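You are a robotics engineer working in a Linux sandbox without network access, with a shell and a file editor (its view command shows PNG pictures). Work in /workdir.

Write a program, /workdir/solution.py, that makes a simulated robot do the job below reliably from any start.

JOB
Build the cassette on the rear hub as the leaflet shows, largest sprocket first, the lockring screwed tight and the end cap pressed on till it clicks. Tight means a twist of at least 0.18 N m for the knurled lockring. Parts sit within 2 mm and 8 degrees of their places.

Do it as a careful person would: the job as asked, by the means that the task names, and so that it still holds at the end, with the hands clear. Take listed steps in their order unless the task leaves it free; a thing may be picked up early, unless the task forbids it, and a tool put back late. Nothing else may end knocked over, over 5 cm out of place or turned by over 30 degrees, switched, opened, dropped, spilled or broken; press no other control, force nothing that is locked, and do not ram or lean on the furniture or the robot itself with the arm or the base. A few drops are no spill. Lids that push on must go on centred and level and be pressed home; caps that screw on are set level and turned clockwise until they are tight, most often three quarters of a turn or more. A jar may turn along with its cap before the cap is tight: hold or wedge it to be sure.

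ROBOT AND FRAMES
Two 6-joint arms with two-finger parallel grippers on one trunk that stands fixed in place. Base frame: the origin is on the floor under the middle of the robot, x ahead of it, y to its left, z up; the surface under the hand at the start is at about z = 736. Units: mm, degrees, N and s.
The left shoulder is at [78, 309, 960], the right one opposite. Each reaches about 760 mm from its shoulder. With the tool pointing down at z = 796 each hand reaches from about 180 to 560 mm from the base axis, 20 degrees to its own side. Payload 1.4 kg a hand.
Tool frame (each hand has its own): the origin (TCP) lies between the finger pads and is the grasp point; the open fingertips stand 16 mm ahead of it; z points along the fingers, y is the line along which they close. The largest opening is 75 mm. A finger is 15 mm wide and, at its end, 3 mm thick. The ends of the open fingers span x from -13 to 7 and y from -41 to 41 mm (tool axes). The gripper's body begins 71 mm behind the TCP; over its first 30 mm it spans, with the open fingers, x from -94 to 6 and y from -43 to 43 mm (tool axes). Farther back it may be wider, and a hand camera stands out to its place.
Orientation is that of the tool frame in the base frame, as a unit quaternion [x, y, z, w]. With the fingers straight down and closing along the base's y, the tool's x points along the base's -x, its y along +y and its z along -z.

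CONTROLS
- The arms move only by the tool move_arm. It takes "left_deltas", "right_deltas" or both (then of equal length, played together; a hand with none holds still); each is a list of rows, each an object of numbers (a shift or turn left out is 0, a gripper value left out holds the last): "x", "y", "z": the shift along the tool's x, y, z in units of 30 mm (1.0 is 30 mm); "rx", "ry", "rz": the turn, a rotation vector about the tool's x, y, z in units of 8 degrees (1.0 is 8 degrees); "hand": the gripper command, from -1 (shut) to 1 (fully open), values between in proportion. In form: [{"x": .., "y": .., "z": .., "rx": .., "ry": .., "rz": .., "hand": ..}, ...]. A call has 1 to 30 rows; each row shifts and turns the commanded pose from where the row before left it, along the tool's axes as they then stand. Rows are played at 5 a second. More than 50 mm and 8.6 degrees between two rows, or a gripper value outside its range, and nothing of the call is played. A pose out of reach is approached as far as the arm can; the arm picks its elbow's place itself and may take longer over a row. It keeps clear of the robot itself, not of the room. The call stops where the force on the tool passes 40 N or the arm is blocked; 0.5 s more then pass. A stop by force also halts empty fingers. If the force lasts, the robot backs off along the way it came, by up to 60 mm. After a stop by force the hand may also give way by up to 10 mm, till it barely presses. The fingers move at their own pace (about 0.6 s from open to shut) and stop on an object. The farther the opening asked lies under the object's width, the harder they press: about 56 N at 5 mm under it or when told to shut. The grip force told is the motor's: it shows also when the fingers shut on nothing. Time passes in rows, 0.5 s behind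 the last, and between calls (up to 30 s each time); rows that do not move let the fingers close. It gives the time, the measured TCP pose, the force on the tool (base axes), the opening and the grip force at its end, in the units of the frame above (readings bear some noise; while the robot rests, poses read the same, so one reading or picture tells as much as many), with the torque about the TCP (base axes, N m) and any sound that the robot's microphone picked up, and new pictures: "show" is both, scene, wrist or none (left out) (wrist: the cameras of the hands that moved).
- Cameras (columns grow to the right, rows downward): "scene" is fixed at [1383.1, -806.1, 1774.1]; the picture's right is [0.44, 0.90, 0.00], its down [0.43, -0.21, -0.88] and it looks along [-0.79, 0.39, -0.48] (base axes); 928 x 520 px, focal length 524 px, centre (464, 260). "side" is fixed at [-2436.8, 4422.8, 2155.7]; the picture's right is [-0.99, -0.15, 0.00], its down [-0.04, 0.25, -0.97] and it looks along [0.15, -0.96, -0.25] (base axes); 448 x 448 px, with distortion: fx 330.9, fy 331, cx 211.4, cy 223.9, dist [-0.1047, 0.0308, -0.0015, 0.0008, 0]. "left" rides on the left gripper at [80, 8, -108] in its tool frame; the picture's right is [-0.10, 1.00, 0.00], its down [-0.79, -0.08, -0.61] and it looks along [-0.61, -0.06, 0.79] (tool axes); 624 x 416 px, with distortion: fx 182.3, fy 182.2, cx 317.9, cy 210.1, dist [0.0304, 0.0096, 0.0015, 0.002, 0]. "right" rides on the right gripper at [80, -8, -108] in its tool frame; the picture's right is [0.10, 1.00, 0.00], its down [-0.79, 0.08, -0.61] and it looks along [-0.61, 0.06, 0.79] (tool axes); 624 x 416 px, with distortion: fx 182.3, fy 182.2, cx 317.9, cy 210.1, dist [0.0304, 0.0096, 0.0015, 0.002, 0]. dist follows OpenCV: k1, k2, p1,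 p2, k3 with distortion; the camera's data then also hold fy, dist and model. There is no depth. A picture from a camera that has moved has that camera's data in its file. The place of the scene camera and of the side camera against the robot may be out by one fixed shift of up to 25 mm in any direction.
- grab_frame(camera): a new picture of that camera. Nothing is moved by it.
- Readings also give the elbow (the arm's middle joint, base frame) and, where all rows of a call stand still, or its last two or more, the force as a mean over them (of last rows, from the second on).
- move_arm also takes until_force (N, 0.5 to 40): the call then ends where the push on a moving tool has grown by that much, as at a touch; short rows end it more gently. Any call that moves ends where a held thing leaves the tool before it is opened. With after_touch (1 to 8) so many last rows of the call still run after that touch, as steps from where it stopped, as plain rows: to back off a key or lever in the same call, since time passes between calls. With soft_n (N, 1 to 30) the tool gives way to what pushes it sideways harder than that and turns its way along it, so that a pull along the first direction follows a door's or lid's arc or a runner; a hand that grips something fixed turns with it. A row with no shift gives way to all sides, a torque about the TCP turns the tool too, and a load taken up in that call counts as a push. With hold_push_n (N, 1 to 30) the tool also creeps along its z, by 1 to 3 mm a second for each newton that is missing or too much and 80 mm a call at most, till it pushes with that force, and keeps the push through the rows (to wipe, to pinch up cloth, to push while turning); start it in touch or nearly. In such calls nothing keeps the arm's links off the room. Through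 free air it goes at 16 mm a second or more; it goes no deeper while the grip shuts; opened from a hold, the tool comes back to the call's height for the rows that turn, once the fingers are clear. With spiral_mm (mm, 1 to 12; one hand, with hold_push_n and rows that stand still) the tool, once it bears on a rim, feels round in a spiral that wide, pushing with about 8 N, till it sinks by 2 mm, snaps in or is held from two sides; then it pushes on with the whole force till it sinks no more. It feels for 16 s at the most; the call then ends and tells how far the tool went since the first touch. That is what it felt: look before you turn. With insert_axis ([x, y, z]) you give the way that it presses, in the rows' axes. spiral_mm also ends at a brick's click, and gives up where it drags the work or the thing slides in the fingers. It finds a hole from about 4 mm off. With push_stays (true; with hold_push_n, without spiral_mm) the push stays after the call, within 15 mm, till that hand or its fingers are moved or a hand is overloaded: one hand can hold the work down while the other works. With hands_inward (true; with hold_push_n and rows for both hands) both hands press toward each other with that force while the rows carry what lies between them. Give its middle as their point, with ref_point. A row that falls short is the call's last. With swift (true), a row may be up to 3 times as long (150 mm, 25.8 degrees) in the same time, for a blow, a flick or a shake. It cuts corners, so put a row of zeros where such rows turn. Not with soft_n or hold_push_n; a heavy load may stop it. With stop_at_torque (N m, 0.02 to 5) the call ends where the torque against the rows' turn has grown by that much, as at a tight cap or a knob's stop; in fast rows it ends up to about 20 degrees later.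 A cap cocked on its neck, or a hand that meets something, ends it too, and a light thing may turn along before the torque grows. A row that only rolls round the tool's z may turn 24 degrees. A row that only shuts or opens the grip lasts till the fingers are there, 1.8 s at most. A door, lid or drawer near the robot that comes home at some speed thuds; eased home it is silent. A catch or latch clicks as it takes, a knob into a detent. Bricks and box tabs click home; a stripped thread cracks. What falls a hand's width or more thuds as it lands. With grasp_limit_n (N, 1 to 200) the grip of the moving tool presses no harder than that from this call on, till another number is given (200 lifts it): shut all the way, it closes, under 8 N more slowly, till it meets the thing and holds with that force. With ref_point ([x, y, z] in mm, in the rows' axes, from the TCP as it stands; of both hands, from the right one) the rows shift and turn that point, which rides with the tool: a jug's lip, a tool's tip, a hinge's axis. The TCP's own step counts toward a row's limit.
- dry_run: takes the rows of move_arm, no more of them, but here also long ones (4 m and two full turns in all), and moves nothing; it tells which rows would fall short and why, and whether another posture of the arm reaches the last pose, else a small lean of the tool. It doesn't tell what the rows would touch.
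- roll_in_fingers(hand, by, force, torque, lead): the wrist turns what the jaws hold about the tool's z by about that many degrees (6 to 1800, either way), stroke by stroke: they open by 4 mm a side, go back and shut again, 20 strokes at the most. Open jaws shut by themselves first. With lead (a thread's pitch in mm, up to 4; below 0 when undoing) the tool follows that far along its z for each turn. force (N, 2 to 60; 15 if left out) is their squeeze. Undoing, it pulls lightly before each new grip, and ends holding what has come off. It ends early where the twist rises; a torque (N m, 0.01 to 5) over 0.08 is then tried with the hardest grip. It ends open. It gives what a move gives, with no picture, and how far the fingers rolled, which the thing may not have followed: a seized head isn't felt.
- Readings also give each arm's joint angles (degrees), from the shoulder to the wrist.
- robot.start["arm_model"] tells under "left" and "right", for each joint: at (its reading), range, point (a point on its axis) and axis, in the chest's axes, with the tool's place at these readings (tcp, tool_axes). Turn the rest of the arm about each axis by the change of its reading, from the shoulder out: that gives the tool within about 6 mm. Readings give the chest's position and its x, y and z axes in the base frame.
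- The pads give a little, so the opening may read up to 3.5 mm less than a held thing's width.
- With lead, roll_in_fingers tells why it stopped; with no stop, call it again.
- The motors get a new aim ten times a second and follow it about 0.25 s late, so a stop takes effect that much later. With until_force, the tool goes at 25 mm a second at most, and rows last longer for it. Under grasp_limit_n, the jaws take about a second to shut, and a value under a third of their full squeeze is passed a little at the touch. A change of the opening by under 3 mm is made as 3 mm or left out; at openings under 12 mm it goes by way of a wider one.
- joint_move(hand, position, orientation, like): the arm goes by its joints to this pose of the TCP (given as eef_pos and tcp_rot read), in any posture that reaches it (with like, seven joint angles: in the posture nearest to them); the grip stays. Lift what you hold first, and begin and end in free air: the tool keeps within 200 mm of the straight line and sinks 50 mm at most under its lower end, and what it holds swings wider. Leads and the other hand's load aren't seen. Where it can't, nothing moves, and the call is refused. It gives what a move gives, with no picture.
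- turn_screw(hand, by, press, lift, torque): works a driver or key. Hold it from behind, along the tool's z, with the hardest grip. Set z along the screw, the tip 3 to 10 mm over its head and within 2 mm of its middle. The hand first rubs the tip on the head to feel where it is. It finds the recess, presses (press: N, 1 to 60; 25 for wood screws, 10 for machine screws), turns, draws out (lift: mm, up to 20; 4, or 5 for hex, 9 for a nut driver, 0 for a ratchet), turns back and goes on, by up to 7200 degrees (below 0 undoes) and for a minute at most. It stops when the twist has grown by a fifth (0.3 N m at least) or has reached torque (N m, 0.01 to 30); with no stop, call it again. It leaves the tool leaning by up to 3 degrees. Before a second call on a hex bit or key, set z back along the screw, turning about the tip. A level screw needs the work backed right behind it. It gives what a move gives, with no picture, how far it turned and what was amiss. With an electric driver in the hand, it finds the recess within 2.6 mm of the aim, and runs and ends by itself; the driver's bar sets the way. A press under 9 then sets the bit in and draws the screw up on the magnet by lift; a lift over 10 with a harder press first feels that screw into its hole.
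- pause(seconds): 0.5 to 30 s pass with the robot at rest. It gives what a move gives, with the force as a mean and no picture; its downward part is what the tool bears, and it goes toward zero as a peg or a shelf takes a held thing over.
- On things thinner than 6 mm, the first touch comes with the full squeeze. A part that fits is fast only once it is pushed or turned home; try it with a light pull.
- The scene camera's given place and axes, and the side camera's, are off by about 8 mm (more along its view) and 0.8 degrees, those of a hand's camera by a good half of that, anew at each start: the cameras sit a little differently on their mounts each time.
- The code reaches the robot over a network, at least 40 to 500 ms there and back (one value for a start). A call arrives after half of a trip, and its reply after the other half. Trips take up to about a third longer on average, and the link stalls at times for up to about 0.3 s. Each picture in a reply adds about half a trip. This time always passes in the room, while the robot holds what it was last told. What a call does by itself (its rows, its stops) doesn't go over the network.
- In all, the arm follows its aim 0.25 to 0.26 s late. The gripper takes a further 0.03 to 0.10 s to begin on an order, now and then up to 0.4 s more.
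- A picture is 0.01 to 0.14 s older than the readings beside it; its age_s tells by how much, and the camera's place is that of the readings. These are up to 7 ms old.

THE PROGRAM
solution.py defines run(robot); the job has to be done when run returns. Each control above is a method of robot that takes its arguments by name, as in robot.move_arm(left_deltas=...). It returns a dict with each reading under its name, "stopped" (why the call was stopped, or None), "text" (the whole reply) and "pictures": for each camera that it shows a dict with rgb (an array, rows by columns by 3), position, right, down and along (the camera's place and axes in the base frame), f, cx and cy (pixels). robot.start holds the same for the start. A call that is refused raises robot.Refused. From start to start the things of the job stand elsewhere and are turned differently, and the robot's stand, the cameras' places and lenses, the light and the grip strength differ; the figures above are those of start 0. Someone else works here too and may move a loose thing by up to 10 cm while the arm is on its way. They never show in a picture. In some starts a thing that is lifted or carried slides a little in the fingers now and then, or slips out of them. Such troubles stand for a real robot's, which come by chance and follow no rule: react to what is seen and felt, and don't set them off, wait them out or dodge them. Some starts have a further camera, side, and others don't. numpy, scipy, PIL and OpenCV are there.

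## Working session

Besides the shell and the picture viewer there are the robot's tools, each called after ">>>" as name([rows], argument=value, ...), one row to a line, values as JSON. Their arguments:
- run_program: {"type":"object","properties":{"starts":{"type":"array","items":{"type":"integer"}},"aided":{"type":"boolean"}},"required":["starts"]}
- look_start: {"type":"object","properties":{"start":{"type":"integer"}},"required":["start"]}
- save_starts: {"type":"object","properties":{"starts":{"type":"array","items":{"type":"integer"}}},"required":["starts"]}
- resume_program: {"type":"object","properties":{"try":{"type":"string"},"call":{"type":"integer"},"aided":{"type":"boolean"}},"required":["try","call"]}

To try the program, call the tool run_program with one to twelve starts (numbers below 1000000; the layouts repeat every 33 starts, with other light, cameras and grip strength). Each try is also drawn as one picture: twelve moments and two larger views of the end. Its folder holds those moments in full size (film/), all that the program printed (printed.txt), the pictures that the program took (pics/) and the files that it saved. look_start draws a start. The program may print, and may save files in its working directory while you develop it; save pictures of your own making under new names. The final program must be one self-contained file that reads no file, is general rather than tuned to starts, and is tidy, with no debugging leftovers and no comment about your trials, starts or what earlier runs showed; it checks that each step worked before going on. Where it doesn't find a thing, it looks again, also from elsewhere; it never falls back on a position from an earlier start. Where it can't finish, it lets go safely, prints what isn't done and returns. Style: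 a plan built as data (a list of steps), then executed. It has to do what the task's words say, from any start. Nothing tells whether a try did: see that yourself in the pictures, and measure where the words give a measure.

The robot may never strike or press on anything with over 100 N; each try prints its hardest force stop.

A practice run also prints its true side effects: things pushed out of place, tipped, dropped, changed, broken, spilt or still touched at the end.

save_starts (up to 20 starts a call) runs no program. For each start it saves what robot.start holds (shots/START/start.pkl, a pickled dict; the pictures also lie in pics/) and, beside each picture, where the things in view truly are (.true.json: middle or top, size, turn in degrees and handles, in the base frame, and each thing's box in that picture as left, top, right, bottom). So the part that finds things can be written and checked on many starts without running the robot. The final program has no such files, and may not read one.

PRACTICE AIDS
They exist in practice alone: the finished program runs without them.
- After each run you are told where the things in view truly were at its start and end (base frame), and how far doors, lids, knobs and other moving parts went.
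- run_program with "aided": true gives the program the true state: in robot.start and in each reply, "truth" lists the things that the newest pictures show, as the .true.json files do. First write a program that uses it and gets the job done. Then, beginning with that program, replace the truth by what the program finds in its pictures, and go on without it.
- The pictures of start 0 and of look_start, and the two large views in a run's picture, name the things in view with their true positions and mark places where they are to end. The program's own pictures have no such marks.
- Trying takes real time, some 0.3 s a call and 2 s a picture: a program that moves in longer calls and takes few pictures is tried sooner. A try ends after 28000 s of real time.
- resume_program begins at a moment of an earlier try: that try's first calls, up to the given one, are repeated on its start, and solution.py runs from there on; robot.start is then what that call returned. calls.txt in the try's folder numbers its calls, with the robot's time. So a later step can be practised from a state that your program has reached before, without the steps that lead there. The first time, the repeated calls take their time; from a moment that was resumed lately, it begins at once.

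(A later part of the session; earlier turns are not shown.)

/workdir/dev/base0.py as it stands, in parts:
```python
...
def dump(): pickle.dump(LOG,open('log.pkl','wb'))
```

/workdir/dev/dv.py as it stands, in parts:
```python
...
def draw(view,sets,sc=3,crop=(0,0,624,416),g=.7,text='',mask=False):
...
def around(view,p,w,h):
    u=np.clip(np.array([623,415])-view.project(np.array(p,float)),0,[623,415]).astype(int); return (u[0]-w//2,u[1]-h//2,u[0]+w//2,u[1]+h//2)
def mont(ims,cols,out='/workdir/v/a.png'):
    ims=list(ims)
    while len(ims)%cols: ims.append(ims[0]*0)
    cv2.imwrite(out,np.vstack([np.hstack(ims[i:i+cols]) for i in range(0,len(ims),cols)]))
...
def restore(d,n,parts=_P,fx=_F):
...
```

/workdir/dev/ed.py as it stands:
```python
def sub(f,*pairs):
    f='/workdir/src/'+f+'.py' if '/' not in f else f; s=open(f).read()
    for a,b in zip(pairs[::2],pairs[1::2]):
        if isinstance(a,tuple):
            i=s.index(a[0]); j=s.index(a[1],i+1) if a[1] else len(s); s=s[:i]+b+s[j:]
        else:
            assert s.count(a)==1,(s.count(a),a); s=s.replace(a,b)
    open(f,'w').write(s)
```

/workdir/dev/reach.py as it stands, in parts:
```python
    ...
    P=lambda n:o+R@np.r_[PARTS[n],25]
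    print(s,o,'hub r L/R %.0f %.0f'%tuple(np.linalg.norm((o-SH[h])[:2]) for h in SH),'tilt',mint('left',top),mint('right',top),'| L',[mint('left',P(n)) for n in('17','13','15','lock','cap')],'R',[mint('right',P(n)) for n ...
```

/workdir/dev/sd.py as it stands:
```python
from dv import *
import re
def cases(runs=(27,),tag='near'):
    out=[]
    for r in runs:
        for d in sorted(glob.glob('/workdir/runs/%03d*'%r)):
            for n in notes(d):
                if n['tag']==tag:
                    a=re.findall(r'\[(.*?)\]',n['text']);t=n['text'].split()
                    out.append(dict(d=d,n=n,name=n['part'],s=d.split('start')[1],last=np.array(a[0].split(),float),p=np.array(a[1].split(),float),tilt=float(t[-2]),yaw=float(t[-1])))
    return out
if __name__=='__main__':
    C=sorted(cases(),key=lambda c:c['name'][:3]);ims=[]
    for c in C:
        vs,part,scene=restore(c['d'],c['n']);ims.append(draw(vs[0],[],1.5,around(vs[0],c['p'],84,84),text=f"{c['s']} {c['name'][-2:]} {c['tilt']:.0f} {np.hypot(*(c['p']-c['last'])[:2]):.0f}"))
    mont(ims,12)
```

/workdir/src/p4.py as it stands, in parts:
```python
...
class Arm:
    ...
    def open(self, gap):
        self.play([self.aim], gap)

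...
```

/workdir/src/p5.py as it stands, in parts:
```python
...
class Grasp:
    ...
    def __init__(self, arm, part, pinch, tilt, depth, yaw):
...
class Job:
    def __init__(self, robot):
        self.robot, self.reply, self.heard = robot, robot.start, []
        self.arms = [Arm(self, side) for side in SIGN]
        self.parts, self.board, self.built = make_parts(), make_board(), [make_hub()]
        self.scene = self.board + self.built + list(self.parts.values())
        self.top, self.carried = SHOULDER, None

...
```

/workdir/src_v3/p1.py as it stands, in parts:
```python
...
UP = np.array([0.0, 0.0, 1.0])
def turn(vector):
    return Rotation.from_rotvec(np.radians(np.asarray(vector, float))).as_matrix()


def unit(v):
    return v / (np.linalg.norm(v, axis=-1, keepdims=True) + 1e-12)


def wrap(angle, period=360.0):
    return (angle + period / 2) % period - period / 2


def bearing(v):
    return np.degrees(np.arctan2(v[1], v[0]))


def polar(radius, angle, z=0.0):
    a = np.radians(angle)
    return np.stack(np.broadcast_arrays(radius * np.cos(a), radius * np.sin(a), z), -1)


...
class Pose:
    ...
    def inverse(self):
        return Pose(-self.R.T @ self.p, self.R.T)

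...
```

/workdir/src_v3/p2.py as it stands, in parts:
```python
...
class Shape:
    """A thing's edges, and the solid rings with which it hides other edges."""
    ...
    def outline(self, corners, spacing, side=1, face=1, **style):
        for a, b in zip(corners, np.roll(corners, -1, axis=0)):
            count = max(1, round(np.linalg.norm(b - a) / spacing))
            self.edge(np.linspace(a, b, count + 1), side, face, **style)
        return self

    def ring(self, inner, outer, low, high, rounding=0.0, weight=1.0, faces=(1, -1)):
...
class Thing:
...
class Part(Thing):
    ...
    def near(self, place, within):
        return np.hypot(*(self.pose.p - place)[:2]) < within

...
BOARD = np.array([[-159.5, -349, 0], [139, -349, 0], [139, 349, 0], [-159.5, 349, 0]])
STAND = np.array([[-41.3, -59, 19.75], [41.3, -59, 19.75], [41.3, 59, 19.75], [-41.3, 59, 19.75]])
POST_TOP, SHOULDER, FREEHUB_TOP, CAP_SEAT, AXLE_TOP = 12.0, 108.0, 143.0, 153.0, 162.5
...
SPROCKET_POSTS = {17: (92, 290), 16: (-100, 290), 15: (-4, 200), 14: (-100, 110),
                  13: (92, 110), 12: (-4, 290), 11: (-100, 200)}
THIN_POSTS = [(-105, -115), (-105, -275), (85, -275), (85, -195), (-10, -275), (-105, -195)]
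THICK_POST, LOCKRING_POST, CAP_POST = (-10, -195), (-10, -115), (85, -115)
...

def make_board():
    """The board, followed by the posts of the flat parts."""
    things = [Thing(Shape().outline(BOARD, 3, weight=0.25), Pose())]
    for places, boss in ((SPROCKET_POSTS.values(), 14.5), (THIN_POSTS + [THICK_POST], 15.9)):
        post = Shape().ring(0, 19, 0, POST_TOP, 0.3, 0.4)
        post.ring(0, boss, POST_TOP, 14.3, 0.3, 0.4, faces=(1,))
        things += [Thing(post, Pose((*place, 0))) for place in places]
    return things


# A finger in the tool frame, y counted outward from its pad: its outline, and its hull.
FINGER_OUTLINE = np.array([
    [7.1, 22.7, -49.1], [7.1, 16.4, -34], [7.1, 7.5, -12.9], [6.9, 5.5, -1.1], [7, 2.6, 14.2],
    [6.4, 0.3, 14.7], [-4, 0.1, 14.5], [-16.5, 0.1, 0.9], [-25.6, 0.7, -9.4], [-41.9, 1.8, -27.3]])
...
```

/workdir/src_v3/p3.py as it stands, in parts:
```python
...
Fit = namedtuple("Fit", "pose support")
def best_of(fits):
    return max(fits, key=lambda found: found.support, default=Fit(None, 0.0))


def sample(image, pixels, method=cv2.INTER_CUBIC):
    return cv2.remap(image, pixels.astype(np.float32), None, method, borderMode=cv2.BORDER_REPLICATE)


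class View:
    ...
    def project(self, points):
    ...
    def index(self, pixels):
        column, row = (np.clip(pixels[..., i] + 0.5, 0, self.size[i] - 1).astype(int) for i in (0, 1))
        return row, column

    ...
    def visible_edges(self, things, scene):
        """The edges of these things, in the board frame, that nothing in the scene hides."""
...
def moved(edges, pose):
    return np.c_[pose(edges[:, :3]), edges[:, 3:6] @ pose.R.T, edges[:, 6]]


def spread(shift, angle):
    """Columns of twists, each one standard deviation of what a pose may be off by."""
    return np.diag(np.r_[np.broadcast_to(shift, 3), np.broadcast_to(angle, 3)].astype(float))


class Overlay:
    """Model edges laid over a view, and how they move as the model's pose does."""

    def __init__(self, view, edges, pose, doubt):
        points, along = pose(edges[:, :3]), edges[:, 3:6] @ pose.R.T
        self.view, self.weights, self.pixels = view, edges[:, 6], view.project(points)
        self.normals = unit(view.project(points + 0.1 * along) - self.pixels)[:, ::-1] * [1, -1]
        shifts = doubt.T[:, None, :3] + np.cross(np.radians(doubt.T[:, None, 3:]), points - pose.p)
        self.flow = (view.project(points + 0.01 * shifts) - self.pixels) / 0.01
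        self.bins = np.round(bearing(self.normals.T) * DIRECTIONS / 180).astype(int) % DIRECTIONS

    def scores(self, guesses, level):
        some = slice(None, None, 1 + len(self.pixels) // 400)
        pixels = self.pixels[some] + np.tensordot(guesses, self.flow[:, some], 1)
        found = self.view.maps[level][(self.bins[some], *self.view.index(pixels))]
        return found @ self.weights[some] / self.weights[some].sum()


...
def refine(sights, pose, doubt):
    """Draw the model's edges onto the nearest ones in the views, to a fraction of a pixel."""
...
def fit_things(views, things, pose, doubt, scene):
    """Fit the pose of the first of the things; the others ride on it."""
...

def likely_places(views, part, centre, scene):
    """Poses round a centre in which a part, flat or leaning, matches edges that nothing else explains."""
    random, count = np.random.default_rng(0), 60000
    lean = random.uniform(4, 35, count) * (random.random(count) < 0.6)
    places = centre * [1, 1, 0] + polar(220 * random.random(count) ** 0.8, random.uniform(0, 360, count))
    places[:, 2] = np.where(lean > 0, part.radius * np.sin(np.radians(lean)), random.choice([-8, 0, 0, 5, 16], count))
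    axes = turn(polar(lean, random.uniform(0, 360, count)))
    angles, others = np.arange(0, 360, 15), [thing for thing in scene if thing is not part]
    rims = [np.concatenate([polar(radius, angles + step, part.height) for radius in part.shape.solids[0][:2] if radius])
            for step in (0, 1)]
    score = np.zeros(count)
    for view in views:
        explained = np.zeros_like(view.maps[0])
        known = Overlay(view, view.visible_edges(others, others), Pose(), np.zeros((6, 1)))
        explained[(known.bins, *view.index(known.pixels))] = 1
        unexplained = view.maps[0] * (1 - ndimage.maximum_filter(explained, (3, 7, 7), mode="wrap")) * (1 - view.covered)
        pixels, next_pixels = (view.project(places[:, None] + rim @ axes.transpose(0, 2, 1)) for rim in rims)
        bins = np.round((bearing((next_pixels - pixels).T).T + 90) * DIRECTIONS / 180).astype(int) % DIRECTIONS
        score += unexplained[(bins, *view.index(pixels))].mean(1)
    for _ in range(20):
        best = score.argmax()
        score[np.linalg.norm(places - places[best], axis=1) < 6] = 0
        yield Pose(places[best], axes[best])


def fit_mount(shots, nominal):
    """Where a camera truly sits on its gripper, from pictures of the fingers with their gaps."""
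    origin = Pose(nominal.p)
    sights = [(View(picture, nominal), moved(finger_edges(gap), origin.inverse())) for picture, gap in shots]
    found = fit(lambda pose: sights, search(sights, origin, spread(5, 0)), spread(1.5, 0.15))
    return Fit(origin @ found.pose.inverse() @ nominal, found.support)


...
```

View /workdir/v/a.png

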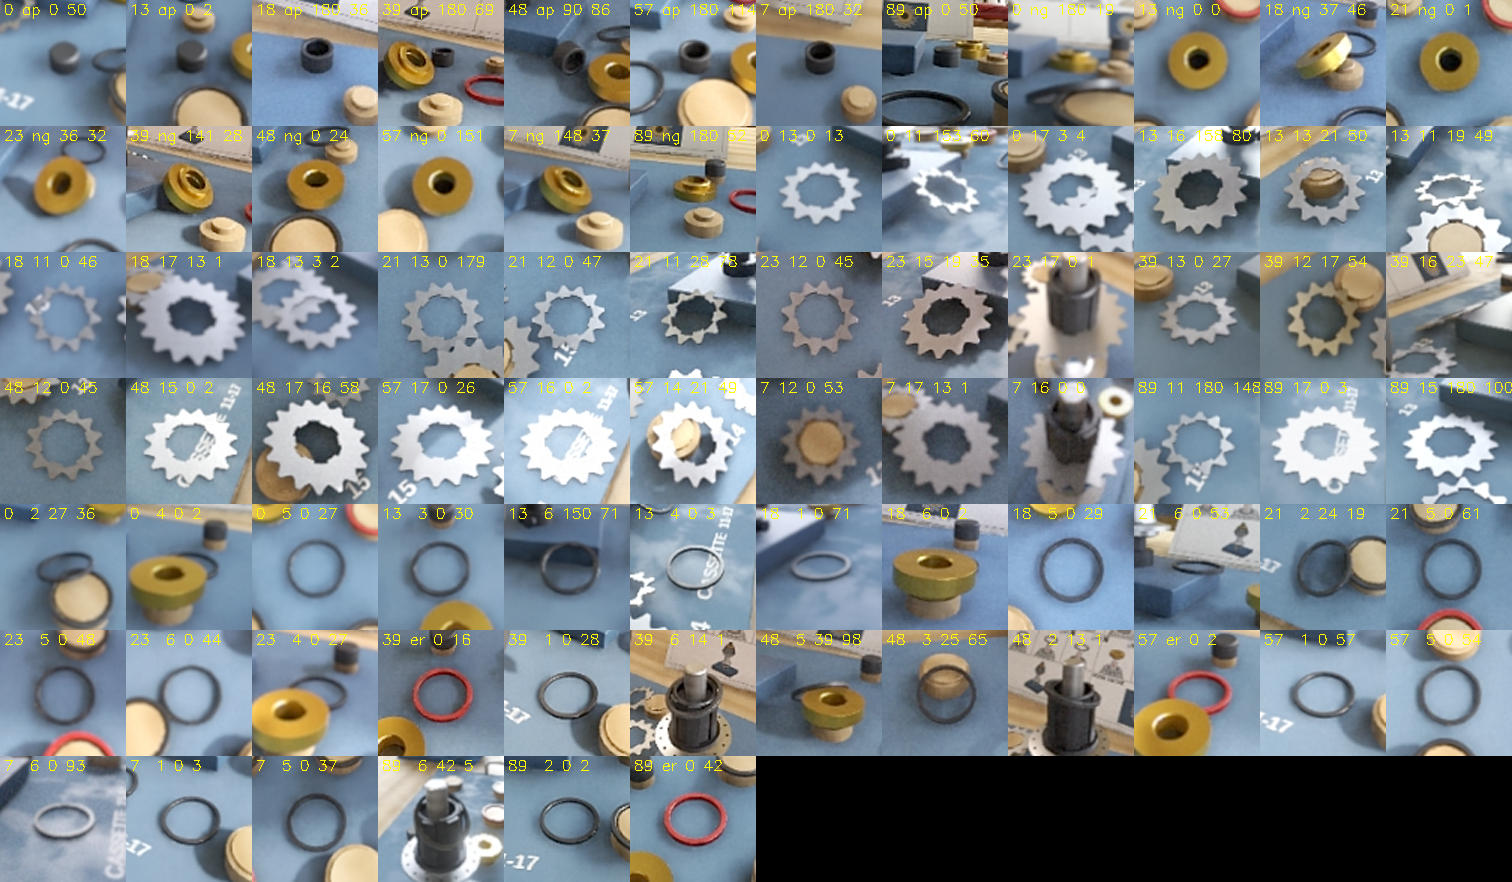

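```bash
cd /workdir/dev; export OMP_NUM_THREADS=1; cat > t21.py <<'E'
from sd import *
cv2.setNumThreads(1)
def contrast(views, part, places, axes, n=16):
    """How much a part's face stands out from what lies inside and outside of it, for many poses."""
    inner, outer = part.shape.solids[0][:2]
    radii = np.array([(inner + outer) / 2, inner - 3.5 if inner else -part.radius - 4, part.radius + 4])
    circles = polar(radii[:, None], np.arange(0, 360, 360/n), part.height).reshape(-1, 3)
    total = 0
    for view in views:
        pixels = view.project(places[:, None] + circles @ axes.transpose(0, 2, 1))
        face, inside, outside = np.split(sample(view.image, pixels, cv2.INTER_LINEAR), 3, axis=1)
        ridge = ((face - inside) * (face - outside)).sum(2)
        free = view.covered[view.index(pixels[:, :n])] == 0
        total = total + (free * np.sqrt(np.clip(ridge / 400, 0, 1))).mean(1)
    return total / len(views)
def proposals(views, part, centre, others):
    random = np.random.default_rng(0)
    count=30000
    places = centre * [1, 1, 0] + polar(200 * random.random(count) ** 0.7, random.uniform(0, 360, count), random.choice([0, 0, 10, 20], count))
    leans = random.normal(size=(count, 3)) * [15, 15, 0] * (places[:, 2:] == 10)
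    for scatter in (3, 2, 1.5, 1, 0.5, 0):
        score = contrast(views, part, places, turn(leans))
        score[np.linalg.norm(places[:, None] - others, axis=2).min(1) < 10] = 0
        score[places[:,2]<part.radius*np.sin(np.radians(np.linalg.norm(leans,axis=1)))-3]=0
        score[np.linalg.norm(leans,axis=1)>48]=0
        kept = []
        for _ in range(int(8+scatter*20)):
            kept.append(score.argmax())
            score[np.linalg.norm(places - places[kept[-1]], axis=1) < 8] = -1
        if not scatter: break
        kept = np.repeat(kept, 6000//len(kept))
        places = places[kept] + scatter * random.normal(size=(len(kept), 3))
        leans = leans[kept] + scatter * random.normal(size=(len(kept), 3)) * [3, 3, 0]
    return [Pose(places[k], turn(leans[k])) for k in kept]
def one(c):
    vs,part,scene=restore(c['d'],c['n']);t=time.time()
    others=np.array([o.pose.p for o in scene if isinstance(o,Part) and o is not part])
    G=proposals(vs,part,c['last'] if TAG=='far' else c['p']+[5,5,0],others);t=time.time()-t;out=[]
    for g in G:
        f=fit_things(vs,[part],g,spread(1.2,(3,3,10*bool(part.teeth))),scene)
        out.append((np.linalg.norm(f.pose.p-c['p']),f.support,contrast(vs,part,f.pose.p[None],f.pose.R[None],48)[0],*f.pose.p,f.pose.lean))
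    return np.array(out),t
if __name__=='__main__':
  TAG=sys.argv[1]
  C=sorted(cases(tag=TAG),key=lambda c:c['name'][:3])
  from multiprocessing import Pool
  R=Pool(2).map(one,C);print(np.mean([r[1] for r in R]))
  for c,(A,t) in zip(C,R):
    T,F=A[A[:,0]<5],A[A[:,0]>12];k=lambda X:X[(X[:,1]+X[:,2]).argmax()] if len(X) else np.zeros(7)
    a,b=k(T),k(F)
    print(c['s'],c['name'][:3]+c['name'][-2:],int(c['tilt']),'%.2f %.2f / %.2f %.2f'%(*a[1:3],*b[1:3]),('BAD %s %s'%(c['p'].round(),b[3:].round())).replace('.','').replace('  ',' ') if a[1:3].sum()<b[1:3].sum()+.1 else '',end=' | ')
E
time python t21.py far
```

```text
0.5254621982574463
0 endap 0 0.78 1.00 / 0.56 0.93  | 13 endap 0 0.76 0.93 / 0.56 1.00  | 18 endap 180 0.73 0.99 / 0.70 1.00 BAD [115 -84 -1] [211 -53 15 39] | 21 endap 0 0.00 0.00 / 0.56 0.89 BAD [ 90 -69  0] [ -8 -117  -2  8] | 23 endap 90 0.00 0.00 / 0.53 0.94 BAD [ -32 -1012 -748] [ 58 -94 17 19] | 39 endap 180 0.72 0.99 / 0.62 0.98  | 48 endap 90 0.00 0.00 / 0.58 0.91 BAD [-49 -71  4] [ 84 -114  -2  15] | 57 endap 180 0.00 0.00 / 0.58 0.89 BAD [-67 -93  0] [ -13 -111  5  37] | 7 endap 180 0.73 1.00 / 0.73 1.00 BAD [115 -86  0] [ 88 -115  -2  23] | 89 endap 0 0.00 0.00 / 0.60 0.97 BAD [ 1 -79  0] [ -9 -117  -3  3] | 0 locng 180 0.60 0.91 / 0.69 0.47  | 13 locng 0 0.71 1.00 / 0.45 0.77  | 18 locng 37 0.00 0.00 / 0.74 0.59 BAD [ -10 -102  8] [ -6 -193  3  21] | 21 locng 0 0.77 1.00 / 0.55 1.00  | 23 locng 36 0.67 0.87 / 0.45 0.69  | 39 locng 141 0.54 0.84 / 0.45 0.81  | 48 locng 0 0.67 1.00 / 0.70 0.62  | 57 locng 0 0.00 0.00 / 0.39 0.73 BAD [ -64 -136  3] [-23 17 17 11] | 7 locng 148 0.71 1.00 / 0.70 0.50  | 89 locng 180 0.71 0.93 / 0.48 0.75  | 0 spr13 0 0.70 1.00 / 0.34 0.75  | 0 spr11 153 0.80 1.00 / 0.40 0.93  | 0 spr17 3 0.69 0.96 / 0.30 0.79  |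 13 spr16 158 0.61 0.87 / 0.44 0.65  | 13 spr13 21 0.70 0.72 / 0.51 0.80  | 13 spr11 19 0.69 0.99 / 0.46 0.91  | 18 spr11 0 0.66 0.93 / 0.67 0.74  | 18 spr17 13 0.67 0.95 / 0.31 0.86  | 18 spr13 3 0.62 0.91 / 0.58 0.77  | 21 spr13 0 0.76 0.56 / 0.63 0.67 BAD [ 44 173 -0] [ 27 156 16  4] | 21 spr12 0 0.79 0.99 / 0.55 0.82  | 21 spr11 28 0.00 0.00 / 0.59 0.87 BAD [ 6 78 11] [-26 138  3  2] | 23 spr12 0 0.68 1.00 / 0.81 0.55  | 23 spr15 19 0.69 1.00 / 0.33 0.79  | 23 spr17 0 0.00 0.00 / 0.43 0.95 BAD [ -0 -0 108] [ 0 85 5 11] | 39 spr13 0 0.68 0.96 / 0.73 0.58  | 39 spr12 17 0.69 0.95 / 0.50 0.91  | 39 spr16 23 0.00 0.00 / 0.33 0.90 BAD [60 42 13] [ 33 109  3 10] | 48 spr12 0 0.66 0.97 / 0.38 0.51  | 48 spr15 0 0.69 0.86 / 0.48 0.88  | 48 spr17 16 0.69 0.99 / 0.31 0.91  | 57 spr17 0 0.71 0.99 / 0.35 0.83  | 57 spr16 0 0.70 0.87 / 0.56 1.00 BAD [-122  23  -0] [-31 122  3  3] | 57 spr14 21 0.00 0.00 / 0.39 0.97 BAD [-115 106  10] [-35 122  9 24] | 7 spr12 0 0.00 0.00 / 0.36 0.45 BAD [ -4 291 12] [111 308  3 13] | 7 spr17 13 0.66 0.83 / 0.00 0.00  | 7 spr16 0 0.00 0.00 / 0.53 0.91 BAD [ -0  0 108] [ 40 115  7 17] | 89 spr11 180 0.72 0.89 / 0.62 0.69  | 89 spr17 0 0.71 0.91 / 0.28 0.72  | 89 spr15 180 0.71 0.97 / 0.47 0.85  | 0 thi 2 27 0.68 0.57 / 0.62 0.75 BAD [-84 -98  8] [ -12 -194  17  3] | 0 thi 4 0 0.77 0.92 / 0.61 0.95  | 0 thi 5 0 0.80 1.00 / 0.82 0.92 BAD [ -54 -157  -1] [ -7 -197  0  6] | 13 thi 3 0 0.74 0.67 / 0.57 0.50  | 13 thi 6 150 0.72 0.81 / 0.61 0.70  | 13 thi 4 0 0.78 1.00 / 0.78 0.72  | 18 thi 1 0 0.77 1.00 / 0.48 0.64  | 18 thi 6 0 0.77 0.92 / 0.78 0.99 BAD [ 38 -110  -1] [-70  0 -0  0] | 18 thi 5 0 0.78 1.00 / 0.75 1.00 BAD [ -53 -140  -1] [-70 -2  1  1] | 21 thi 6 0 0.00 0.00 / 0.76 0.51 BAD [ 18 -49 20] [ 36 -60  2 11] | 21 thi 2 24 0.71 0.87 / 0.76 0.99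 BAD [-120 -85  8] [ 23 -47 12  3] | 21 thi 5 0 0.78 1.00 / 0.82 1.00 BAD [ 39 -201  0] [ -10 -195  4  8] | 23 thi 5 0 0.74 1.00 / 0.82 0.97 BAD [ 39 -184  0] [ -8 -195  6  8] | 23 thi 6 0 0.63 0.98 / 0.80 0.78 BAD [ -71 -139  0] [ -5 -196  4  11] | 23 thi 4 0 0.77 0.91 / 0.55 0.89  | 39 thier 0 0.77 0.93 / 0.72 0.63  | 39 thi 1 0 0.73 0.89 / 0.75 0.89 BAD [-97 -64  0] [ 41 -128  2  1] | 39 thi 6 14 0.00 0.00 / 0.60 0.75 BAD [ 0 -0 139] [ 37 -127  5  6] | 48 thi 5 39 0.76 0.42 / 0.45 0.69 BAD [ 8 -98 12] [ 28 119  7  3] | 48 thi 3 25 0.78 0.87 / 0.82 0.76 BAD [ 63 -275  8] [ -6 -192  6  3] | 48 thi 2 13 0.00 0.00 / 0.51 0.40 BAD [ 0 -1 138] [-17 119 16 33] | 57 thier 0 0.75 0.89 / 0.67 0.55  | 57 thi 1 0 0.71 1.00 / 0.57 0.81  | 57 thi 5 0 0.67 1.00 / 0.75 0.95 BAD [ -54 -195  0] [-97 -60 -1  0] | 7 thi 6 0 0.62 1.00 / 0.39 0.50  | 7 thi 1 0 0.71 0.89 / 0.80 1.00 BAD [-95 -64  0] [-93  9  1  2] | 7 thi 5 0 0.74 1.00 / 0.78 0.96 BAD [ 30 -254  0] [ -8 -193  4  7] | 89 thi 6 42 0.00 0.00 / 0.59 0.62 BAD [ -4  3 135] [-29 139  6  6] | 89 thi 2 0 0.79 0.99 / 0.82 1.00 BAD [-94 -67  0] [ -5 -198  4  5] | 89 thier 0 0.77 0.71 / 0.54 0.61  | 
real	0m32.204s
user	0m58.008s
sys	0m4.075s
```

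```bash
cd /workdir/dev; export OMP_NUM_THREADS=1; cat > t22.py <<'E'
from t21 import *
def evidence(views, part, scene):
    """The support of those edges of a part that are not like edges of the rest of the scene."""
    sights, whole = [], 0
    for view in views:
        edges = view.visible_edges([part], scene + [part])
        own, known = (Overlay(view, e, Pose(), np.zeros((6,1))) for e in (edges, view.visible_edges(scene, scene)))
        apart = own.pixels[:, None] - known.pixels
        alike = (abs(apart).max(2) < 4) & (abs((apart * known.normals).sum(2)) < 1.2) & (abs(own.normals @ known.normals.T) > 0.9)
        sights.append((view, edges[~alike.any(1)]))
    sights=[s for s in sights if len(s[1])]
    count = sum(len(edges) for _, edges in sights)
    return (refine(sights, Pose(), np.zeros((6,1))).support if count else 0), count
def one(c):
    vs,part,scene=restore(c['d'],c['n']);t=time.time();rest=[o for o in scene if o is not part]
    others=np.array([o.pose.p for o in scene if isinstance(o,Part) and o is not part])
    cen=c['last'] if TAG=='far' else c['p']+[5,5,0]
    G=proposals(vs,part,cen,others);k=len(G);G+=list(likely_places(vs,part,cen,scene))[:12];out=[]
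    G+=[Pose(p,part.pose.R) for p in(part.post,108*UP,139*UP)]+[Pose(137*UP,turn(polar(30,a))) for a in range(0,360,60)]
    for i,g in enumerate(G):
        f=fit_things(vs,[part],g,spread(2.5,(7,7,10*bool(part.teeth))),scene)
        f=fit_things(vs,[part],f.pose,spread(1,(3,3,3*bool(part.teeth))),scene)
        out.append((np.linalg.norm(f.pose.p-c['p']),f.support,contrast(vs,part,f.pose.p[None],f.pose.R[None],48)[0],*f.pose.p,f.pose.lean,*evidence(vs,Thing(part.shape,f.pose),rest),0 if i<k else 1 if i<k+12 else 2,min(abs(unit(v.camera.p-f.pose.p)@f.pose.R[:,2]) for v in vs)))
    return np.array(out),time.time()-t
if __name__=='__main__':
  TAG=sys.argv[1]
  C=sorted(cases(tag=TAG),key=lambda c:c['name'][:3])
  from multiprocessing import Pool
  R=Pool(2).map(one,C);print(np.mean([r[1] for r in R]));pickle.dump([({k:v for k,v in c.items() if k!='n'},r[0]) for c,r in zip(C,R)],open(f'/tmp/{TAG}.pkl','wb'))
E
cat > t23.py <<'E'
import pickle,sys,numpy as np
for TAG in sys.argv[1:]:
  R=pickle.load(open(f'/tmp/{TAG}.pkl','rb'));print(TAG)
  for kind in('end','loc','spr','thi'):
    X=[(c,A) for c,A in R if c['name'][:3]==kind];print(kind,len(X),'recall',[sum((A[A[:,9]==k,0]<5).any() for c,A in X) for k in(0,1,2)],sum((A[:,0]<5).any() for c,A in X))
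    o=[]
    for c,A in X:
        S=A[:,7]*A[:,8]/(A[:,8]+25)*(A[:,10]>0.25);t=S*(A[:,0]<5);f=S*(A[:,0]>12);j=f.argmax()
        o.append('%d/%d'%(100*t.max(),100*f.max())+(' [%s %s %s %s]'%(c['s'],c['name'][-2:],c['p'].astype(int),A[j,3:7].astype(int)) if t.max()<f.max()+.08 else ''))
    print('  ',' '.join(' '.join(o).split()))
E
time python t22.py far; python t22.py near; python t23.py far near
```

```text
4.394597405195237
4.550052639765617
far
end 10 recall [np.int64(5), np.int64(5), np.int64(0)] 6
   57/49 [0 ap [-92 -60 0] [ 84 -114 -3 25]] 55/44 54/54 [18 ap [115 -84 0] [ 89 -112 -3 36]] 0/47 [21 ap [ 89 -68 0] [ 85 -114 1 22]] 0/26 [23 ap [ -31 -1012 -747] [ 59 -94 15 19]] 51/47 [39 ap [ 67 -69 0] [ -12 -127 26 3]] 0/47 [48 ap [-49 -70 4] [ 83 -115 -2 23]] 0/45 [57 ap [-67 -92 0] [ -10 -115 -1 9]] 57/54 [7 ap [115 -86 0] [ 82 -115 -1 34]] 0/47 [89 ap [ 1 -79 0] [ 83 -115 -3 19]]
loc 10 recall [np.int64(9), np.int64(10), np.int64(0)] 10
   51/37 63/29 65/38 67/34 60/17 63/41 59/43 53/43 63/38 61/42
spr 30 recall [np.int64(25), np.int64(17), np.int64(3)] 29
   66/34 73/21 62/32 56/25 63/39 63/36 60/19 64/39 58/33 61/55 [21 13 [ 44 173 0] [ 28 158 14 3]] 73/34 0/31 [21 11 [ 5 77 11] [ 4 -1 146 28]] 74/40 63/40 64/34 64/27 74/28 0/33 [39 16 [59 42 13] [ 90 137 9 23]] 61/23 64/30 67/30 66/34 65/30 59/31 70/21 61/36 59/41 64/55 68/32 67/47
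thi 30 recall [np.int64(26), np.int64(25), np.int64(3)] 29
   61/22 66/32 70/26 62/40 64/37 68/37 66/29 66/16 69/31 0/47 [21 6 [ 18 -48 20] [ 36 -60 2 5]] 64/33 68/43 64/23 56/40 65/33 67/17 64/20 0/21 [39 6 [ 0 0 139] [ 5 2 22 39]] 62/35 67/23 0/33 [48 2 [ 0 0 138] [-8 90 34 5]] 65/33 61/23 59/24 56/34 62/25 64/12 61/38 69/46 66/49
near
end 8 recall [np.int64(5), np.int64(5), np.int64(0)] 7
   61/25 61/47 58/53 [18 ap [115 -84 0] [ 88 -110 -3 41]] 59/46 55/34 61/46 59/47 0/24 [89 ap [ 1 -79 0] [-96 -94 14 30]]
loc 10 recall [np.int64(8), np.int64(8), np.int64(0)] 10
   0/33 [0 ng [ 13 -79 1] [ -7 -109 17 8]] 61/35 0/38 [18 ng [ -9 -102 7] [ -11 -116 15 15]] 63/40 56/31 61/33 63/45 61/47 61/38 62/31
spr 30 recall [np.int64(25), np.int64(17), np.int64(3)] 29
   62/30 70/31 62/30 61/29 63/36 61/35 60/23 61/26 57/30 58/23 75/28 0/40 [21 11 [ 5 77 11] [-118 -72 12 28]] 76/28 61/33 64/23 61/23 75/22 0/25 [39 16 [59 42 13] [ 99 145 6 11]] 60/22 64/31 64/30 74/26 65/25 61/23 74/14 59/15 69/35 63/18 66/27 64/15
thi 30 recall [np.int64(26), np.int64(24), np.int64(3)] 29
   66/20 61/29 71/23 66/49 62/29 63/57 [13 4 [-118 28 0] [-59 -39 9 32]] 63/20 60/36 70/38 0/37 [21 6 [ 18 -48 20] [ 39 -19 5 4]] 66/37 68/21 68/23 62/25 65/38 72/18 65/39 62/50 0/33 [48 5 [ 8 -97 12] [-105 -114 12 1]] 71/47 57/41 70/35 66/26 60/25 63/33 64/38 67/29 54/25 69/36 73/40
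real	3m1.008s
user	5m16.742s
sys	0m29.652s
```

```bash
cd /workdir/dev; export OMP_NUM_THREADS=1; grep -B2 -A6 '^!!' ../runs/027_start21/log.txt | sed 's/ M\[[^]]*\]//' | cut -c1-250 | head -5; grep "^drop\|^hub" ../runs/027_start21/log.txt | cut -c1-110; cat > t24.py <<'E'
from t22 import *
C=cases();ims=[]
for s,nm in(('21','sprocket 11'),('21','thin spacer 6')):
    c=[c for c in C if c['s']==s and c['name']==nm][0];vs,part,scene=restore(c['d'],c['n']);part.pose=Pose(c['p'])
    for v in vs: ims.append(draw(v,[(v.visible_edges([part],[]),(0,255,0)),(v.visible_edges(scene[:1],scene),(0,255,255))],2.5,around(v,c['p'],120,100)))
for s in('7','18','39','89'):
    c=[c for c in C if c['s']==s and c['name']=='end cap'][0];vs,part,scene=restore(c['d'],c['n'])
    p=np.array([*(CAP_POST if s in('7','18') else LOCKRING_POST),0.]);v=vs[1]
    sh=Shape().ring(0,9,0,8).ring(0,5,8,12,faces=(1,)) if s in('7','18') else Shape().ring(0,11,0,8).ring(0,6,8,12,faces=(1,))
    t=Thing(sh,Pose(p));ims.append(draw(v,[(v.visible_edges([t],[t]),(0,255,0))],5,around(v,p+[0,0,5],60,50)))
mont(ims,4)
E
python t24.py
```

```text
far end cap (#59,#60) [90.6 -63.8 41.4] [89.9 -68.6 0.4] 0 8.78
   c224 t283 r 14r  p[489.5 -143.8 946.9] F[4.4 2.5 2.3] g75.1/0  right hand out of reach, approached as far as the arm can: row 8 (row 8: joint 4 at its end (1 is at the shoulder); short by 16.0 mm and 2.0 degrees)
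!! the right arm does not reach
   c225 t286 r 9r  p[299.1 -262.8 950.9] F[1.0 1.1 0.7] g75.1/0  
   c226 t286 l 1r  p[339.4 163.7 954.7] F[-0.1 0.3 1.8] g74.5/0  
hub (#5,#6) 0.69 [ 0.65 -0.25  0.    0.    0.   -0.48]
drop sprocket 13 13 14 [-0.8 -0.5 184.9] [44.4 173.0 -0.0] 0 -88.22
drop thin spacer 6 15 18 [0.5 1.1 185.7] [18.5 -48.7 20.4] 0 -80.22
drop sprocket 12 7 20 [17.2 121.4 40.0] [-25.0 142.9 -0.0] 0 162.78
drop thin spacer 2 10 22 [-118.8 -65.6 71.4] [-120.5 -84.9 8.4] 24 -26.22
drop sprocket 11 15 18 [-2.9 -0.0 185.3] [5.8 77.6 11.0] 28 160.78
drop thin spacer 5 5 20 [61.4 -144.8 41.7] [39.0 -201.4 0.4] 0 -71.22
drop lockring 8 18 [-55.5 -153.8 155.6] [-56.2 -154.8 2.9] 0 19.78
drop end cap 3 15 [90.6 -63.8 41.4] [89.9 -68.6 0.4] 0 8.78
hub (#63,#64) 0.69 [ 0.31 -0.3   0.    0.    0.   -0.4 ]
```

View /workdir/v/a.png

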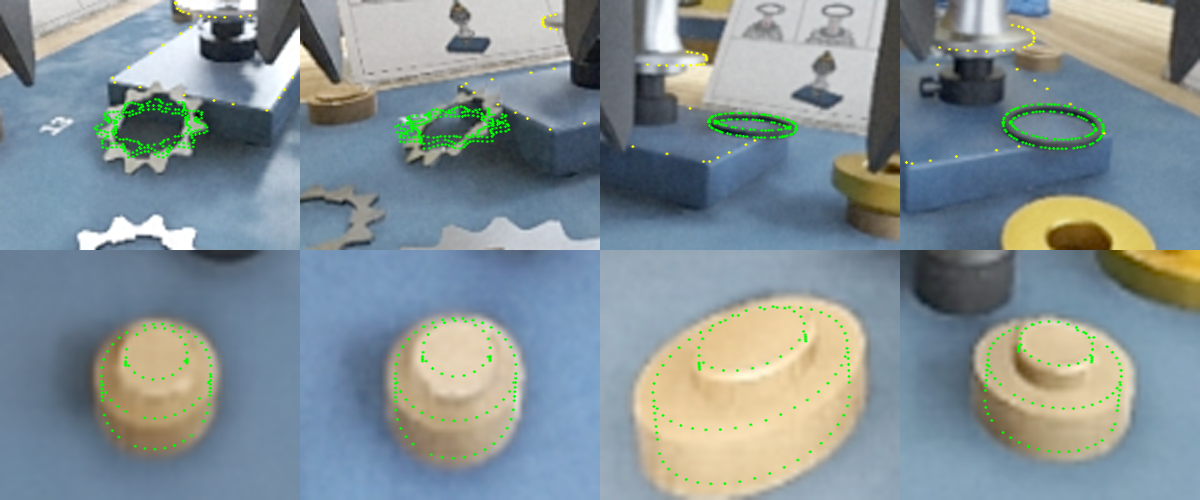

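```bash
cd /workdir/dev; export OMP_NUM_THREADS=1; cat > t25.py <<'E'
from t22 import *
from scipy.optimize import minimize
V=[]
for c in cases()+cases(tag='far'):
    if c['name']=='end cap' and c['s'] in('7','13','39','89','48','57','21'): V+=restore(c['d'],c['n'])[0]
for P,x in((CAP_POST,[9.3,8,5.8,13]),(LOCKRING_POST,[13,8,6.5,12.5])):
    def f(x):
        t=Thing(Shape().ring(0,x[0],0,x[1],.3).ring(0,x[2],x[1],x[3],.3,faces=(1,)),Pose((*P,0)));s=[]
        for v in V:
            e=v.visible_edges([t],[t])
            if len(e)>30: s.append(refine([(v,moved(e,t.pose.inverse()))],t.pose,spread((.3,.3,0),0)).support)
        return np.mean(s)
    x=np.array(x,float)
    for it in range(2):
        for i in range(4):
            c=[x+np.eye(4)[i]*d for d in np.arange(-2,2.1,.25)/(1+it)];x=max(c,key=f)
        print(x,f(x))
E
python t25.py
```

```text
[ 9.8   8.25  5.8  11.  ] 0.7072404403186008
[ 9.93  8.38  6.8  11.25] 0.7261634033576172
[13.    8.25  6.5  12.5 ] 0.7066567268225655
[13.    8.25  6.5  12.5 ] 0.7066567268225655
```

```bash
cd /workdir/dev; export OMP_NUM_THREADS=1; python - <<'E'
from ed import sub
sub('p2',('def make_board','\n\n# A finger'),'''def make_board():
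    """The board, followed by its wooden posts; the last two are those of the lockring and the cap."""
    things = [Thing(Shape().outline(BOARD, 3, weight=0.25), Pose())]
    for places, radius, height, boss, top in ((SPROCKET_POSTS.values(), 19, POST_TOP, 14.5, 14.3),
                                              (THIN_POSTS + [THICK_POST], 19, POST_TOP, 15.9, 14.3),
                                              ([LOCKRING_POST], 13, 8.2, 6.5, 12.2),
                                              ([CAP_POST], 9.9, 8.2, 6.5, 12.0)):
        post = Shape().ring(0, radius, 0, height, 0.3, 0.4).ring(0, boss, height, top, 0.3, 0.4, faces=(1,))
        things += [Thing(post, Pose((*place, 0))) for place in places]
    return things
''')
sub('p3','''    def __init__(self, view, edges, pose, doubt):
''','''    def __init__(self, view, edges, pose=Pose(), doubt=CERTAIN):
''','''class Overlay:''','''CERTAIN = np.zeros((6, 1))


class Overlay:''',
('def likely_places','def fit_mount'),'''def evidence(views, thing, scene):
    """The support of those of a thing's edges that nothing else in the scene accounts for."""
    sights = []
    for view in views:
        edges = view.visible_edges([thing], scene + [thing])
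        own, known = Overlay(view, edges), Overlay(view, view.visible_edges(scene, scene))
        apart = own.pixels[:, None] - known.pixels
        alike = (abs(apart).max(2) < 4) & (abs((apart * known.normals).sum(2)) < 1.2)
        alike &= abs(own.normals @ known.normals.T) > 0.9
        edge_on = abs(unit(view.camera.p - thing.pose.p) @ thing.pose.R[:, 2]) < 0.2
        if not (edge_on or alike.any(1).all()):
            sights.append((view, edges[~alike.any(1)]))
    count = sum(len(edges) for _, edges in sights)
    return count and refine(sights, Pose(), CERTAIN).support * count / (count + 25)


def contrast(view, part, places, axes):
    """For many poses, how much a part's face would stand out from what lies within and around it."""
    inner, outer = part.shape.solids[0][:2]
    inset = min(2.5, (outer - inner) / 2)
    radii = np.array([inner + inset, inner - 3.5 if inner else -outer - 4, outer - inset, part.radius + 4])
    circles = polar(radii[:, None], np.arange(0, 360, 24), part.height).reshape(-1, 3)
    pixels = view.project(places[:, None] + circles @ axes.transpose(0, 2, 1))
    a, within, b, around = np.split(sample(view.image, pixels, cv2.INTER_LINEAR), 4, axis=1)
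    ridge = np.sqrt(np.maximum(((a - within) * (b - around) - (a - b) ** 2).sum(2), 0))
    return (ridge / (ridge + 15) * (1 - view.covered[view.index(pixels[:, :ridge.shape[1]])])).mean(1)


def likely_poses(views, part, centre, taken):
    """Poses round a centre in which a part may lie, flat or leaning, apart from the places taken."""
    random, count = np.random.default_rng(), 32000
    lean = random.uniform(8, 42, count) * (random.random(count) < 0.65)
    height = np.where(lean > 0, part.radius * np.sin(np.radians(lean)), random.choice([-8, 0, 0, 5, 14, 20], count))
    places = centre * [1, 1, 0] + polar(190 * random.random(count) ** 0.8, random.uniform(0, 360, count), height)
    leans = polar(lean, random.uniform(0, 360, count))
    for scatter, keep in ((3, 200), (2.5, 100), (2, 50), (1.5, 30), (1, 20), (0, 10)):
        axes = turn(leans)
        score = sum(contrast(view, part, places, axes) for view in views)
        score *= np.linalg.norm((places[:, None] - taken)[..., :2], axis=2).min(1) > 8
        score *= (places[:, 2] > part.radius * np.hypot(*axes[:, 2, :2].T) - 13) & (axes[:, 2, 2] > 0.65)
        kept = []
        for _ in range(keep):
            kept.append(score.argmax())
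            score[np.linalg.norm(places - places[kept[-1]], axis=1) < 8] = -1
        kept = np.repeat(kept, 10000 // keep if scatter else 1)
        places = places[kept] + scatter * random.normal(size=(len(kept), 3))
        leans = leans[kept] + scatter * random.normal(size=(len(kept), 3)) * [3, 3, 0]
    return [Pose(place, axes) for place, axes in zip(places, turn(leans))]


def fit_stray(views, part, guess, scene):
    """Fit a part in any pose near a guess; the support is the evidence for it."""
    for shift, lean, spin in ((2.5, 7, 10), (1, 3, 3)):
        guess = fit_things(views, [part], guess, spread(shift, (lean, lean, spin * bool(part.teeth))), scene).pose
    return Fit(guess, evidence(views, Thing(part.shape, guess), [thing for thing in scene if thing is not part]))


''')
E
cat > t22.py <<'E'
from sd import *
cv2.setNumThreads(1)
def one(c):
    vs,part,scene=restore(c['d'],c['n']);t=time.time()
    others=np.array([o.pose.p for o in scene if isinstance(o,Part) and o is not part])
    cen=c['last'] if TAG=='far' else c['p']+[5,5,0]
    G=likely_poses(vs,part,cen,others);k=len(G);out=[]
    G+=[Pose(p,part.pose.R) for p in(part.post,108*UP,139*UP)]+[Pose(137*UP,turn(polar(30,a))) for a in range(0,360,60)]
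    for i,g in enumerate(G):
        f=fit_stray(vs,part,g,scene)
        out.append((np.linalg.norm(f.pose((0,0,-2.4*(part.name=='lockring')))-c['p']),0,0,*f.pose.p,f.pose.lean,f.support,1e6,0 if i<k else 2,1))
    return np.array(out),time.time()-t
if __name__=='__main__':
  TAG=sys.argv[1]
  C=sorted(cases(tag=TAG),key=lambda c:c['name'][:3])
  from multiprocessing import Pool
  R=Pool(2).map(one,C);print(np.mean([r[1] for r in R]));pickle.dump([({k:v for k,v in c.items() if k!='n'},r[0]) for c,r in zip(C,R)],open(f'/tmp/{TAG}.pkl','wb'))
E
sed -i 's/\[sum((A\[A/[int(sum((A[A/; s/for c,A in X) for k/for c,A in X)) for k/' t23.py
python t22.py far; python t22.py near; python t23.py far near
```

```text
2.9794497728347777
2.8710964001142063
far
end 10 recall [4, 0, 0] 4
   0/31 [0 ap [-92 -60 0] [ 1 -4 148 31]] 0/28 [13 ap [ -53 -107 0] [ -1 2 137 33]] 53/24 58/20 0/35 [23 ap [ -31 -1012 -747] [-117 -93 -5 31]] 51/35 0/30 [48 ap [-49 -70 4] [ -1 8 137 40]] 0/39 [57 ap [-67 -92 0] [-13 -97 1 17]] 55/28 0/36 [89 ap [ 1 -79 0] [ 3 0 137 38]]
loc 10 recall [8, 0, 0] 8
   51/25 63/12 64/35 68/26 0/48 [23 ng [ -24 -109 8] [-107 -91 -3 3]] 50/47 [39 ng [ 14 -73 13] [ 15 -71 0 22]] 59/38 0/29 [57 ng [ -64 -135 2] [ 73 113 14 37]] 63/25 60/41
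spr 30 recall [25, 0, 3] 28
   66/34 73/21 65/40 56/47 63/39 63/35 60/25 63/39 61/32 61/38 73/34 0/37 [21 11 [ 5 77 11] [ 3 -4 30 36]] 74/28 63/40 64/36 62/44 61/28 61/34 61/29 63/30 64/35 66/34 65/30 0/27 [57 14 [-115 106 10] [-29 16 20 15]] 70/19 63/24 59/41 65/30 66/32 67/39
thi 30 recall [26, 0, 3] 29
   61/24 66/28 70/46 62/40 64/47 68/38 66/39 66/31 69/16 0/47 [21 6 [ 18 -48 20] [ 30 -56 8 4]] 64/33 68/31 65/23 55/30 66/22 67/17 63/25 57/47 63/29 67/2 46/35 65/29 61/39 59/33 56/29 62/25 64/12 61/32 69/46 66/42
near
end 8 recall [4, 0, 0] 4
   0/21 [0 ap [-92 -60 0] [ -95 -116 3 36]] 0/20 [13 ap [ -53 -107 0] [-85 59 8 36]] 58/26 59/42 0/34 [48 ap [-49 -70 4] [-119 13 -2 16]] 61/27 59/42 0/37 [89 ap [ 1 -79 0] [ 28 -124 15 65]]
loc 10 recall [10, 0, 0] 10
   45/33 61/18 35/35 [18 ng [ -9 -102 7] [ 2 -99 -6 12]] 63/16 56/39 61/44 63/38 61/30 56/39 62/43
spr 30 recall [27, 0, 3] 30
   64/41 69/41 61/29 61/38 61/32 61/35 60/23 62/23 57/40 58/23 75/28 60/22 76/28 61/37 64/26 61/23 75/22 59/39 60/37 64/35 64/24 63/26 65/26 61/30 74/10 62/25 69/31 63/18 64/33 64/37
thi 30 recall [26, 0, 3] 29
   66/29 61/39 71/14 66/49 62/29 63/55 63/28 60/41 70/37 64/50 66/35 68/22 68/23 62/24 65/41 72/31 65/39 62/31 0/33 [48 5 [ 8 -97 12] [-105 -114 12 1]] 71/45 57/26 70/20 65/32 60/23 63/33 64/29 67/29 54/34 70/38 73/40
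```

```bash
cd /workdir/dev; export OMP_NUM_THREADS=1; python - <<'E'
from ed import sub
sub('p3','inner - 3.5 if inner else -outer - 4','inner - 3.5 if inner else outer + 4',
'def visible_edges(self, things, scene):','def visible_edges(self, things, scene, density=1):','(self.camera.p), self.focal[0])','(self.camera.p), density * self.focal[0])',
'view.visible_edges(scene, scene))','view.visible_edges(scene, scene, 3))')
sub('p2','outline(STAND, 3, weight=0.15)','outline(STAND, 3, weight=0.15).outline(STAND * [1, 1, 0], 3, face=-1, weight=0.1)')
E
python t22.py near; python t23.py near; cat > t26.py <<'E'
from sd import *
R=pickle.load(open('/tmp/near.pkl','rb'));C=sorted(cases(),key=lambda c:c['name'][:3]);P=[]
for c,(_,A) in zip(C,R):
    vs,part,scene=restore(c['d'],c['n']);others=np.array([o.pose.p for o in scene if isinstance(o,Part) and o is not part])
    G=[Pose(c['p'],turn(polar(min(c['tilt'],180-c['tilt']),a))) for a in range(0,360,45 if c['tilt']%180 else 400)]
    f=best_of(fit_stray(vs,part,g,scene) for g in G);P.append((c['s'],c['name'],f.pose.p,f.pose.R,f.support))
    if not part.teeth: continue
    fits=[fit_things(vs,[part],f.pose@Pose(R=turn(a*UP)),spread(.3,(.5,.5,.5)),scene) for a in np.arange(part.teeth)*360/part.teeth]
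    e=lambda f:wrap(bearing(f.pose.R[:,0])-c['yaw'],60)
    def sides(pose):
        t=Thing(part.shape,pose);S=[]
        for v in vs:
            E=v.visible_edges([t],[o for o in scene if o is not part]+[t],9);L=moved(E,pose.inverse());r=np.hypot(*L[:,:2].T)
            S.append((v,E[(r<17.2)&(r>16)]))
        S=[s for s in S if len(s[1])]
        return Fit(pose,refine(S,Pose(),CERTAIN).support if S else 0)
    print(c['s'],part.teeth,'%.0f %.0f'%(e(best_of(fits)),e(best_of(sides(f.pose@Pose(R=turn(a*UP))) for a in np.arange(part.teeth)*360/part.teeth))),end=' | ')
pickle.dump(P,open('/tmp/poses.pkl','wb'))
print();print([(s,n[-2:],round(p[2],1),round(Pose(p,R).lean,1)) for s,n,p,R,_ in P if p[2]<1.5 and n[0] in'st'].__repr__().replace('np.float64','').replace("'",''))
E
python t26.py
```

```text
3.2505760467969456
near
end 8 recall [4, 0, 0] 4
   61/33 0/27 [13 ap [ -53 -107 0] [ -71 -158 17 32]] 58/14 0/43 [39 ap [ 67 -69 0] [ 13 -80 7 7]] 0/27 [48 ap [-49 -70 4] [ -64 -114 11 21]] 60/31 56/42 0/32 [89 ap [ 1 -79 0] [ 50 -107 -1 11]]
loc 10 recall [8, 0, 0] 8
   0/32 [0 ng [ 13 -79 1] [ -7 -109 17 8]] 61/18 0/35 [18 ng [ -9 -102 7] [ -11 -116 15 15]] 63/16 56/29 53/50 [39 ng [ 14 -73 13] [ 19 -59 8 63]] 62/39 62/29 56/50 [7 ng [ 16 -79 11] [ 18 -71 6 39]] 62/46
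spr 30 recall [27, 0, 3] 30
   64/26 69/31 62/43 67/38 63/37 61/44 60/23 62/30 59/38 58/23 75/28 59/22 76/27 64/32 64/26 64/19 75/22 60/39 60/37 64/31 64/24 63/26 65/32 61/28 74/10 59/20 69/27 63/18 63/32 64/29
thi 30 recall [26, 0, 3] 29
   66/10 61/40 71/18 66/49 62/41 63/58 [13 4 [-118 28 0] [-59 -39 9 32]] 62/28 60/31 70/36 65/23 66/33 68/17 68/17 62/25 65/41 72/31 65/39 62/27 0/33 [48 5 [ 8 -97 12] [-105 -114 12 1]] 71/47 56/23 70/20 65/16 60/20 63/29 64/26 66/29 54/31 69/38 73/40
0 13 -0 -0 | 0 11 -1 -1 | 0 17 -0 -0 | 13 16 0 0 | 13 13 0 -0 | 13 11 1 1 | 18 11 0 0 | 18 17 -0 -0 | 18 13 -1 -1 | 21 13 0 1 | 21 12 0 0 | 21 11 -1 -0 | 23 12 0 0 | 23 15 2 1 | 23 17 0 0 | 39 13 0 0 | 39 12 -2 -0 | 39 16 0 -0 | 48 12 -0 -0 | 48 15 -0 -0 | 48 17 0 0 | 57 17 -0 -0 | 57 16 0 0 | 57 14 1 1 | 7 12 1 1 | 7 17 -1 -1 | 7 16 -1 -1 | 89 11 -0 -0 | 89 17 0 0 | 89 15 -0 -0 | 
[(0, 13, (0.1), (0.1)), (18, 11, (0.6), (1.0)), (21, 13, (-0.6), (0.9)), (21, 12, (0.5), (0.7)), (23, 12, (-0.1), (2.0)), (39, 13, (0.7), (1.3)), (48, 12, (0.2), (1.9)), (48, 15, (-0.2), (0.6)), (57, 17, (0.2), (0.7)), (57, 16, (0.0), (0.1)), (89, 11, (0.5), (1.0)), (89, 17, (0.2), (0.4)), (89, 15, (-0.0), (0.1)), (0,  4, (-0.5), (1.2)), (0,  5, (-0.5), (1.0)), (13,  3, (-2.0), (1.6)), (13,  4, (-1.4), (0.9)), (18,  1, (-1.4), (0.4)), (18,  6, (-1.7), (1.2)), (18,  5, (-0.6), (0.2)), (21,  5, (0.2), (1.2)), (23,  5, (-0.1), (1.0)), (23,  6, (0.4), (2.4)), (23,  4, (-0.3), (0.7)), (39, er, (1.1), (0.6)), (39,  1, (0.2), (0.7)), (57, er, (0.8), (0.3)), (57,  1, (-0.3), (0.3)), (57,  5, (0.2), (1.4)), (7,  6, (-1.1), (1.1)), (7,  1, (-0.0), (0.6)), (7,  5, (1.2), (2.5)), (89,  2, (0.1), (0.4)), (89, er, (0.7), (0.6))]
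```

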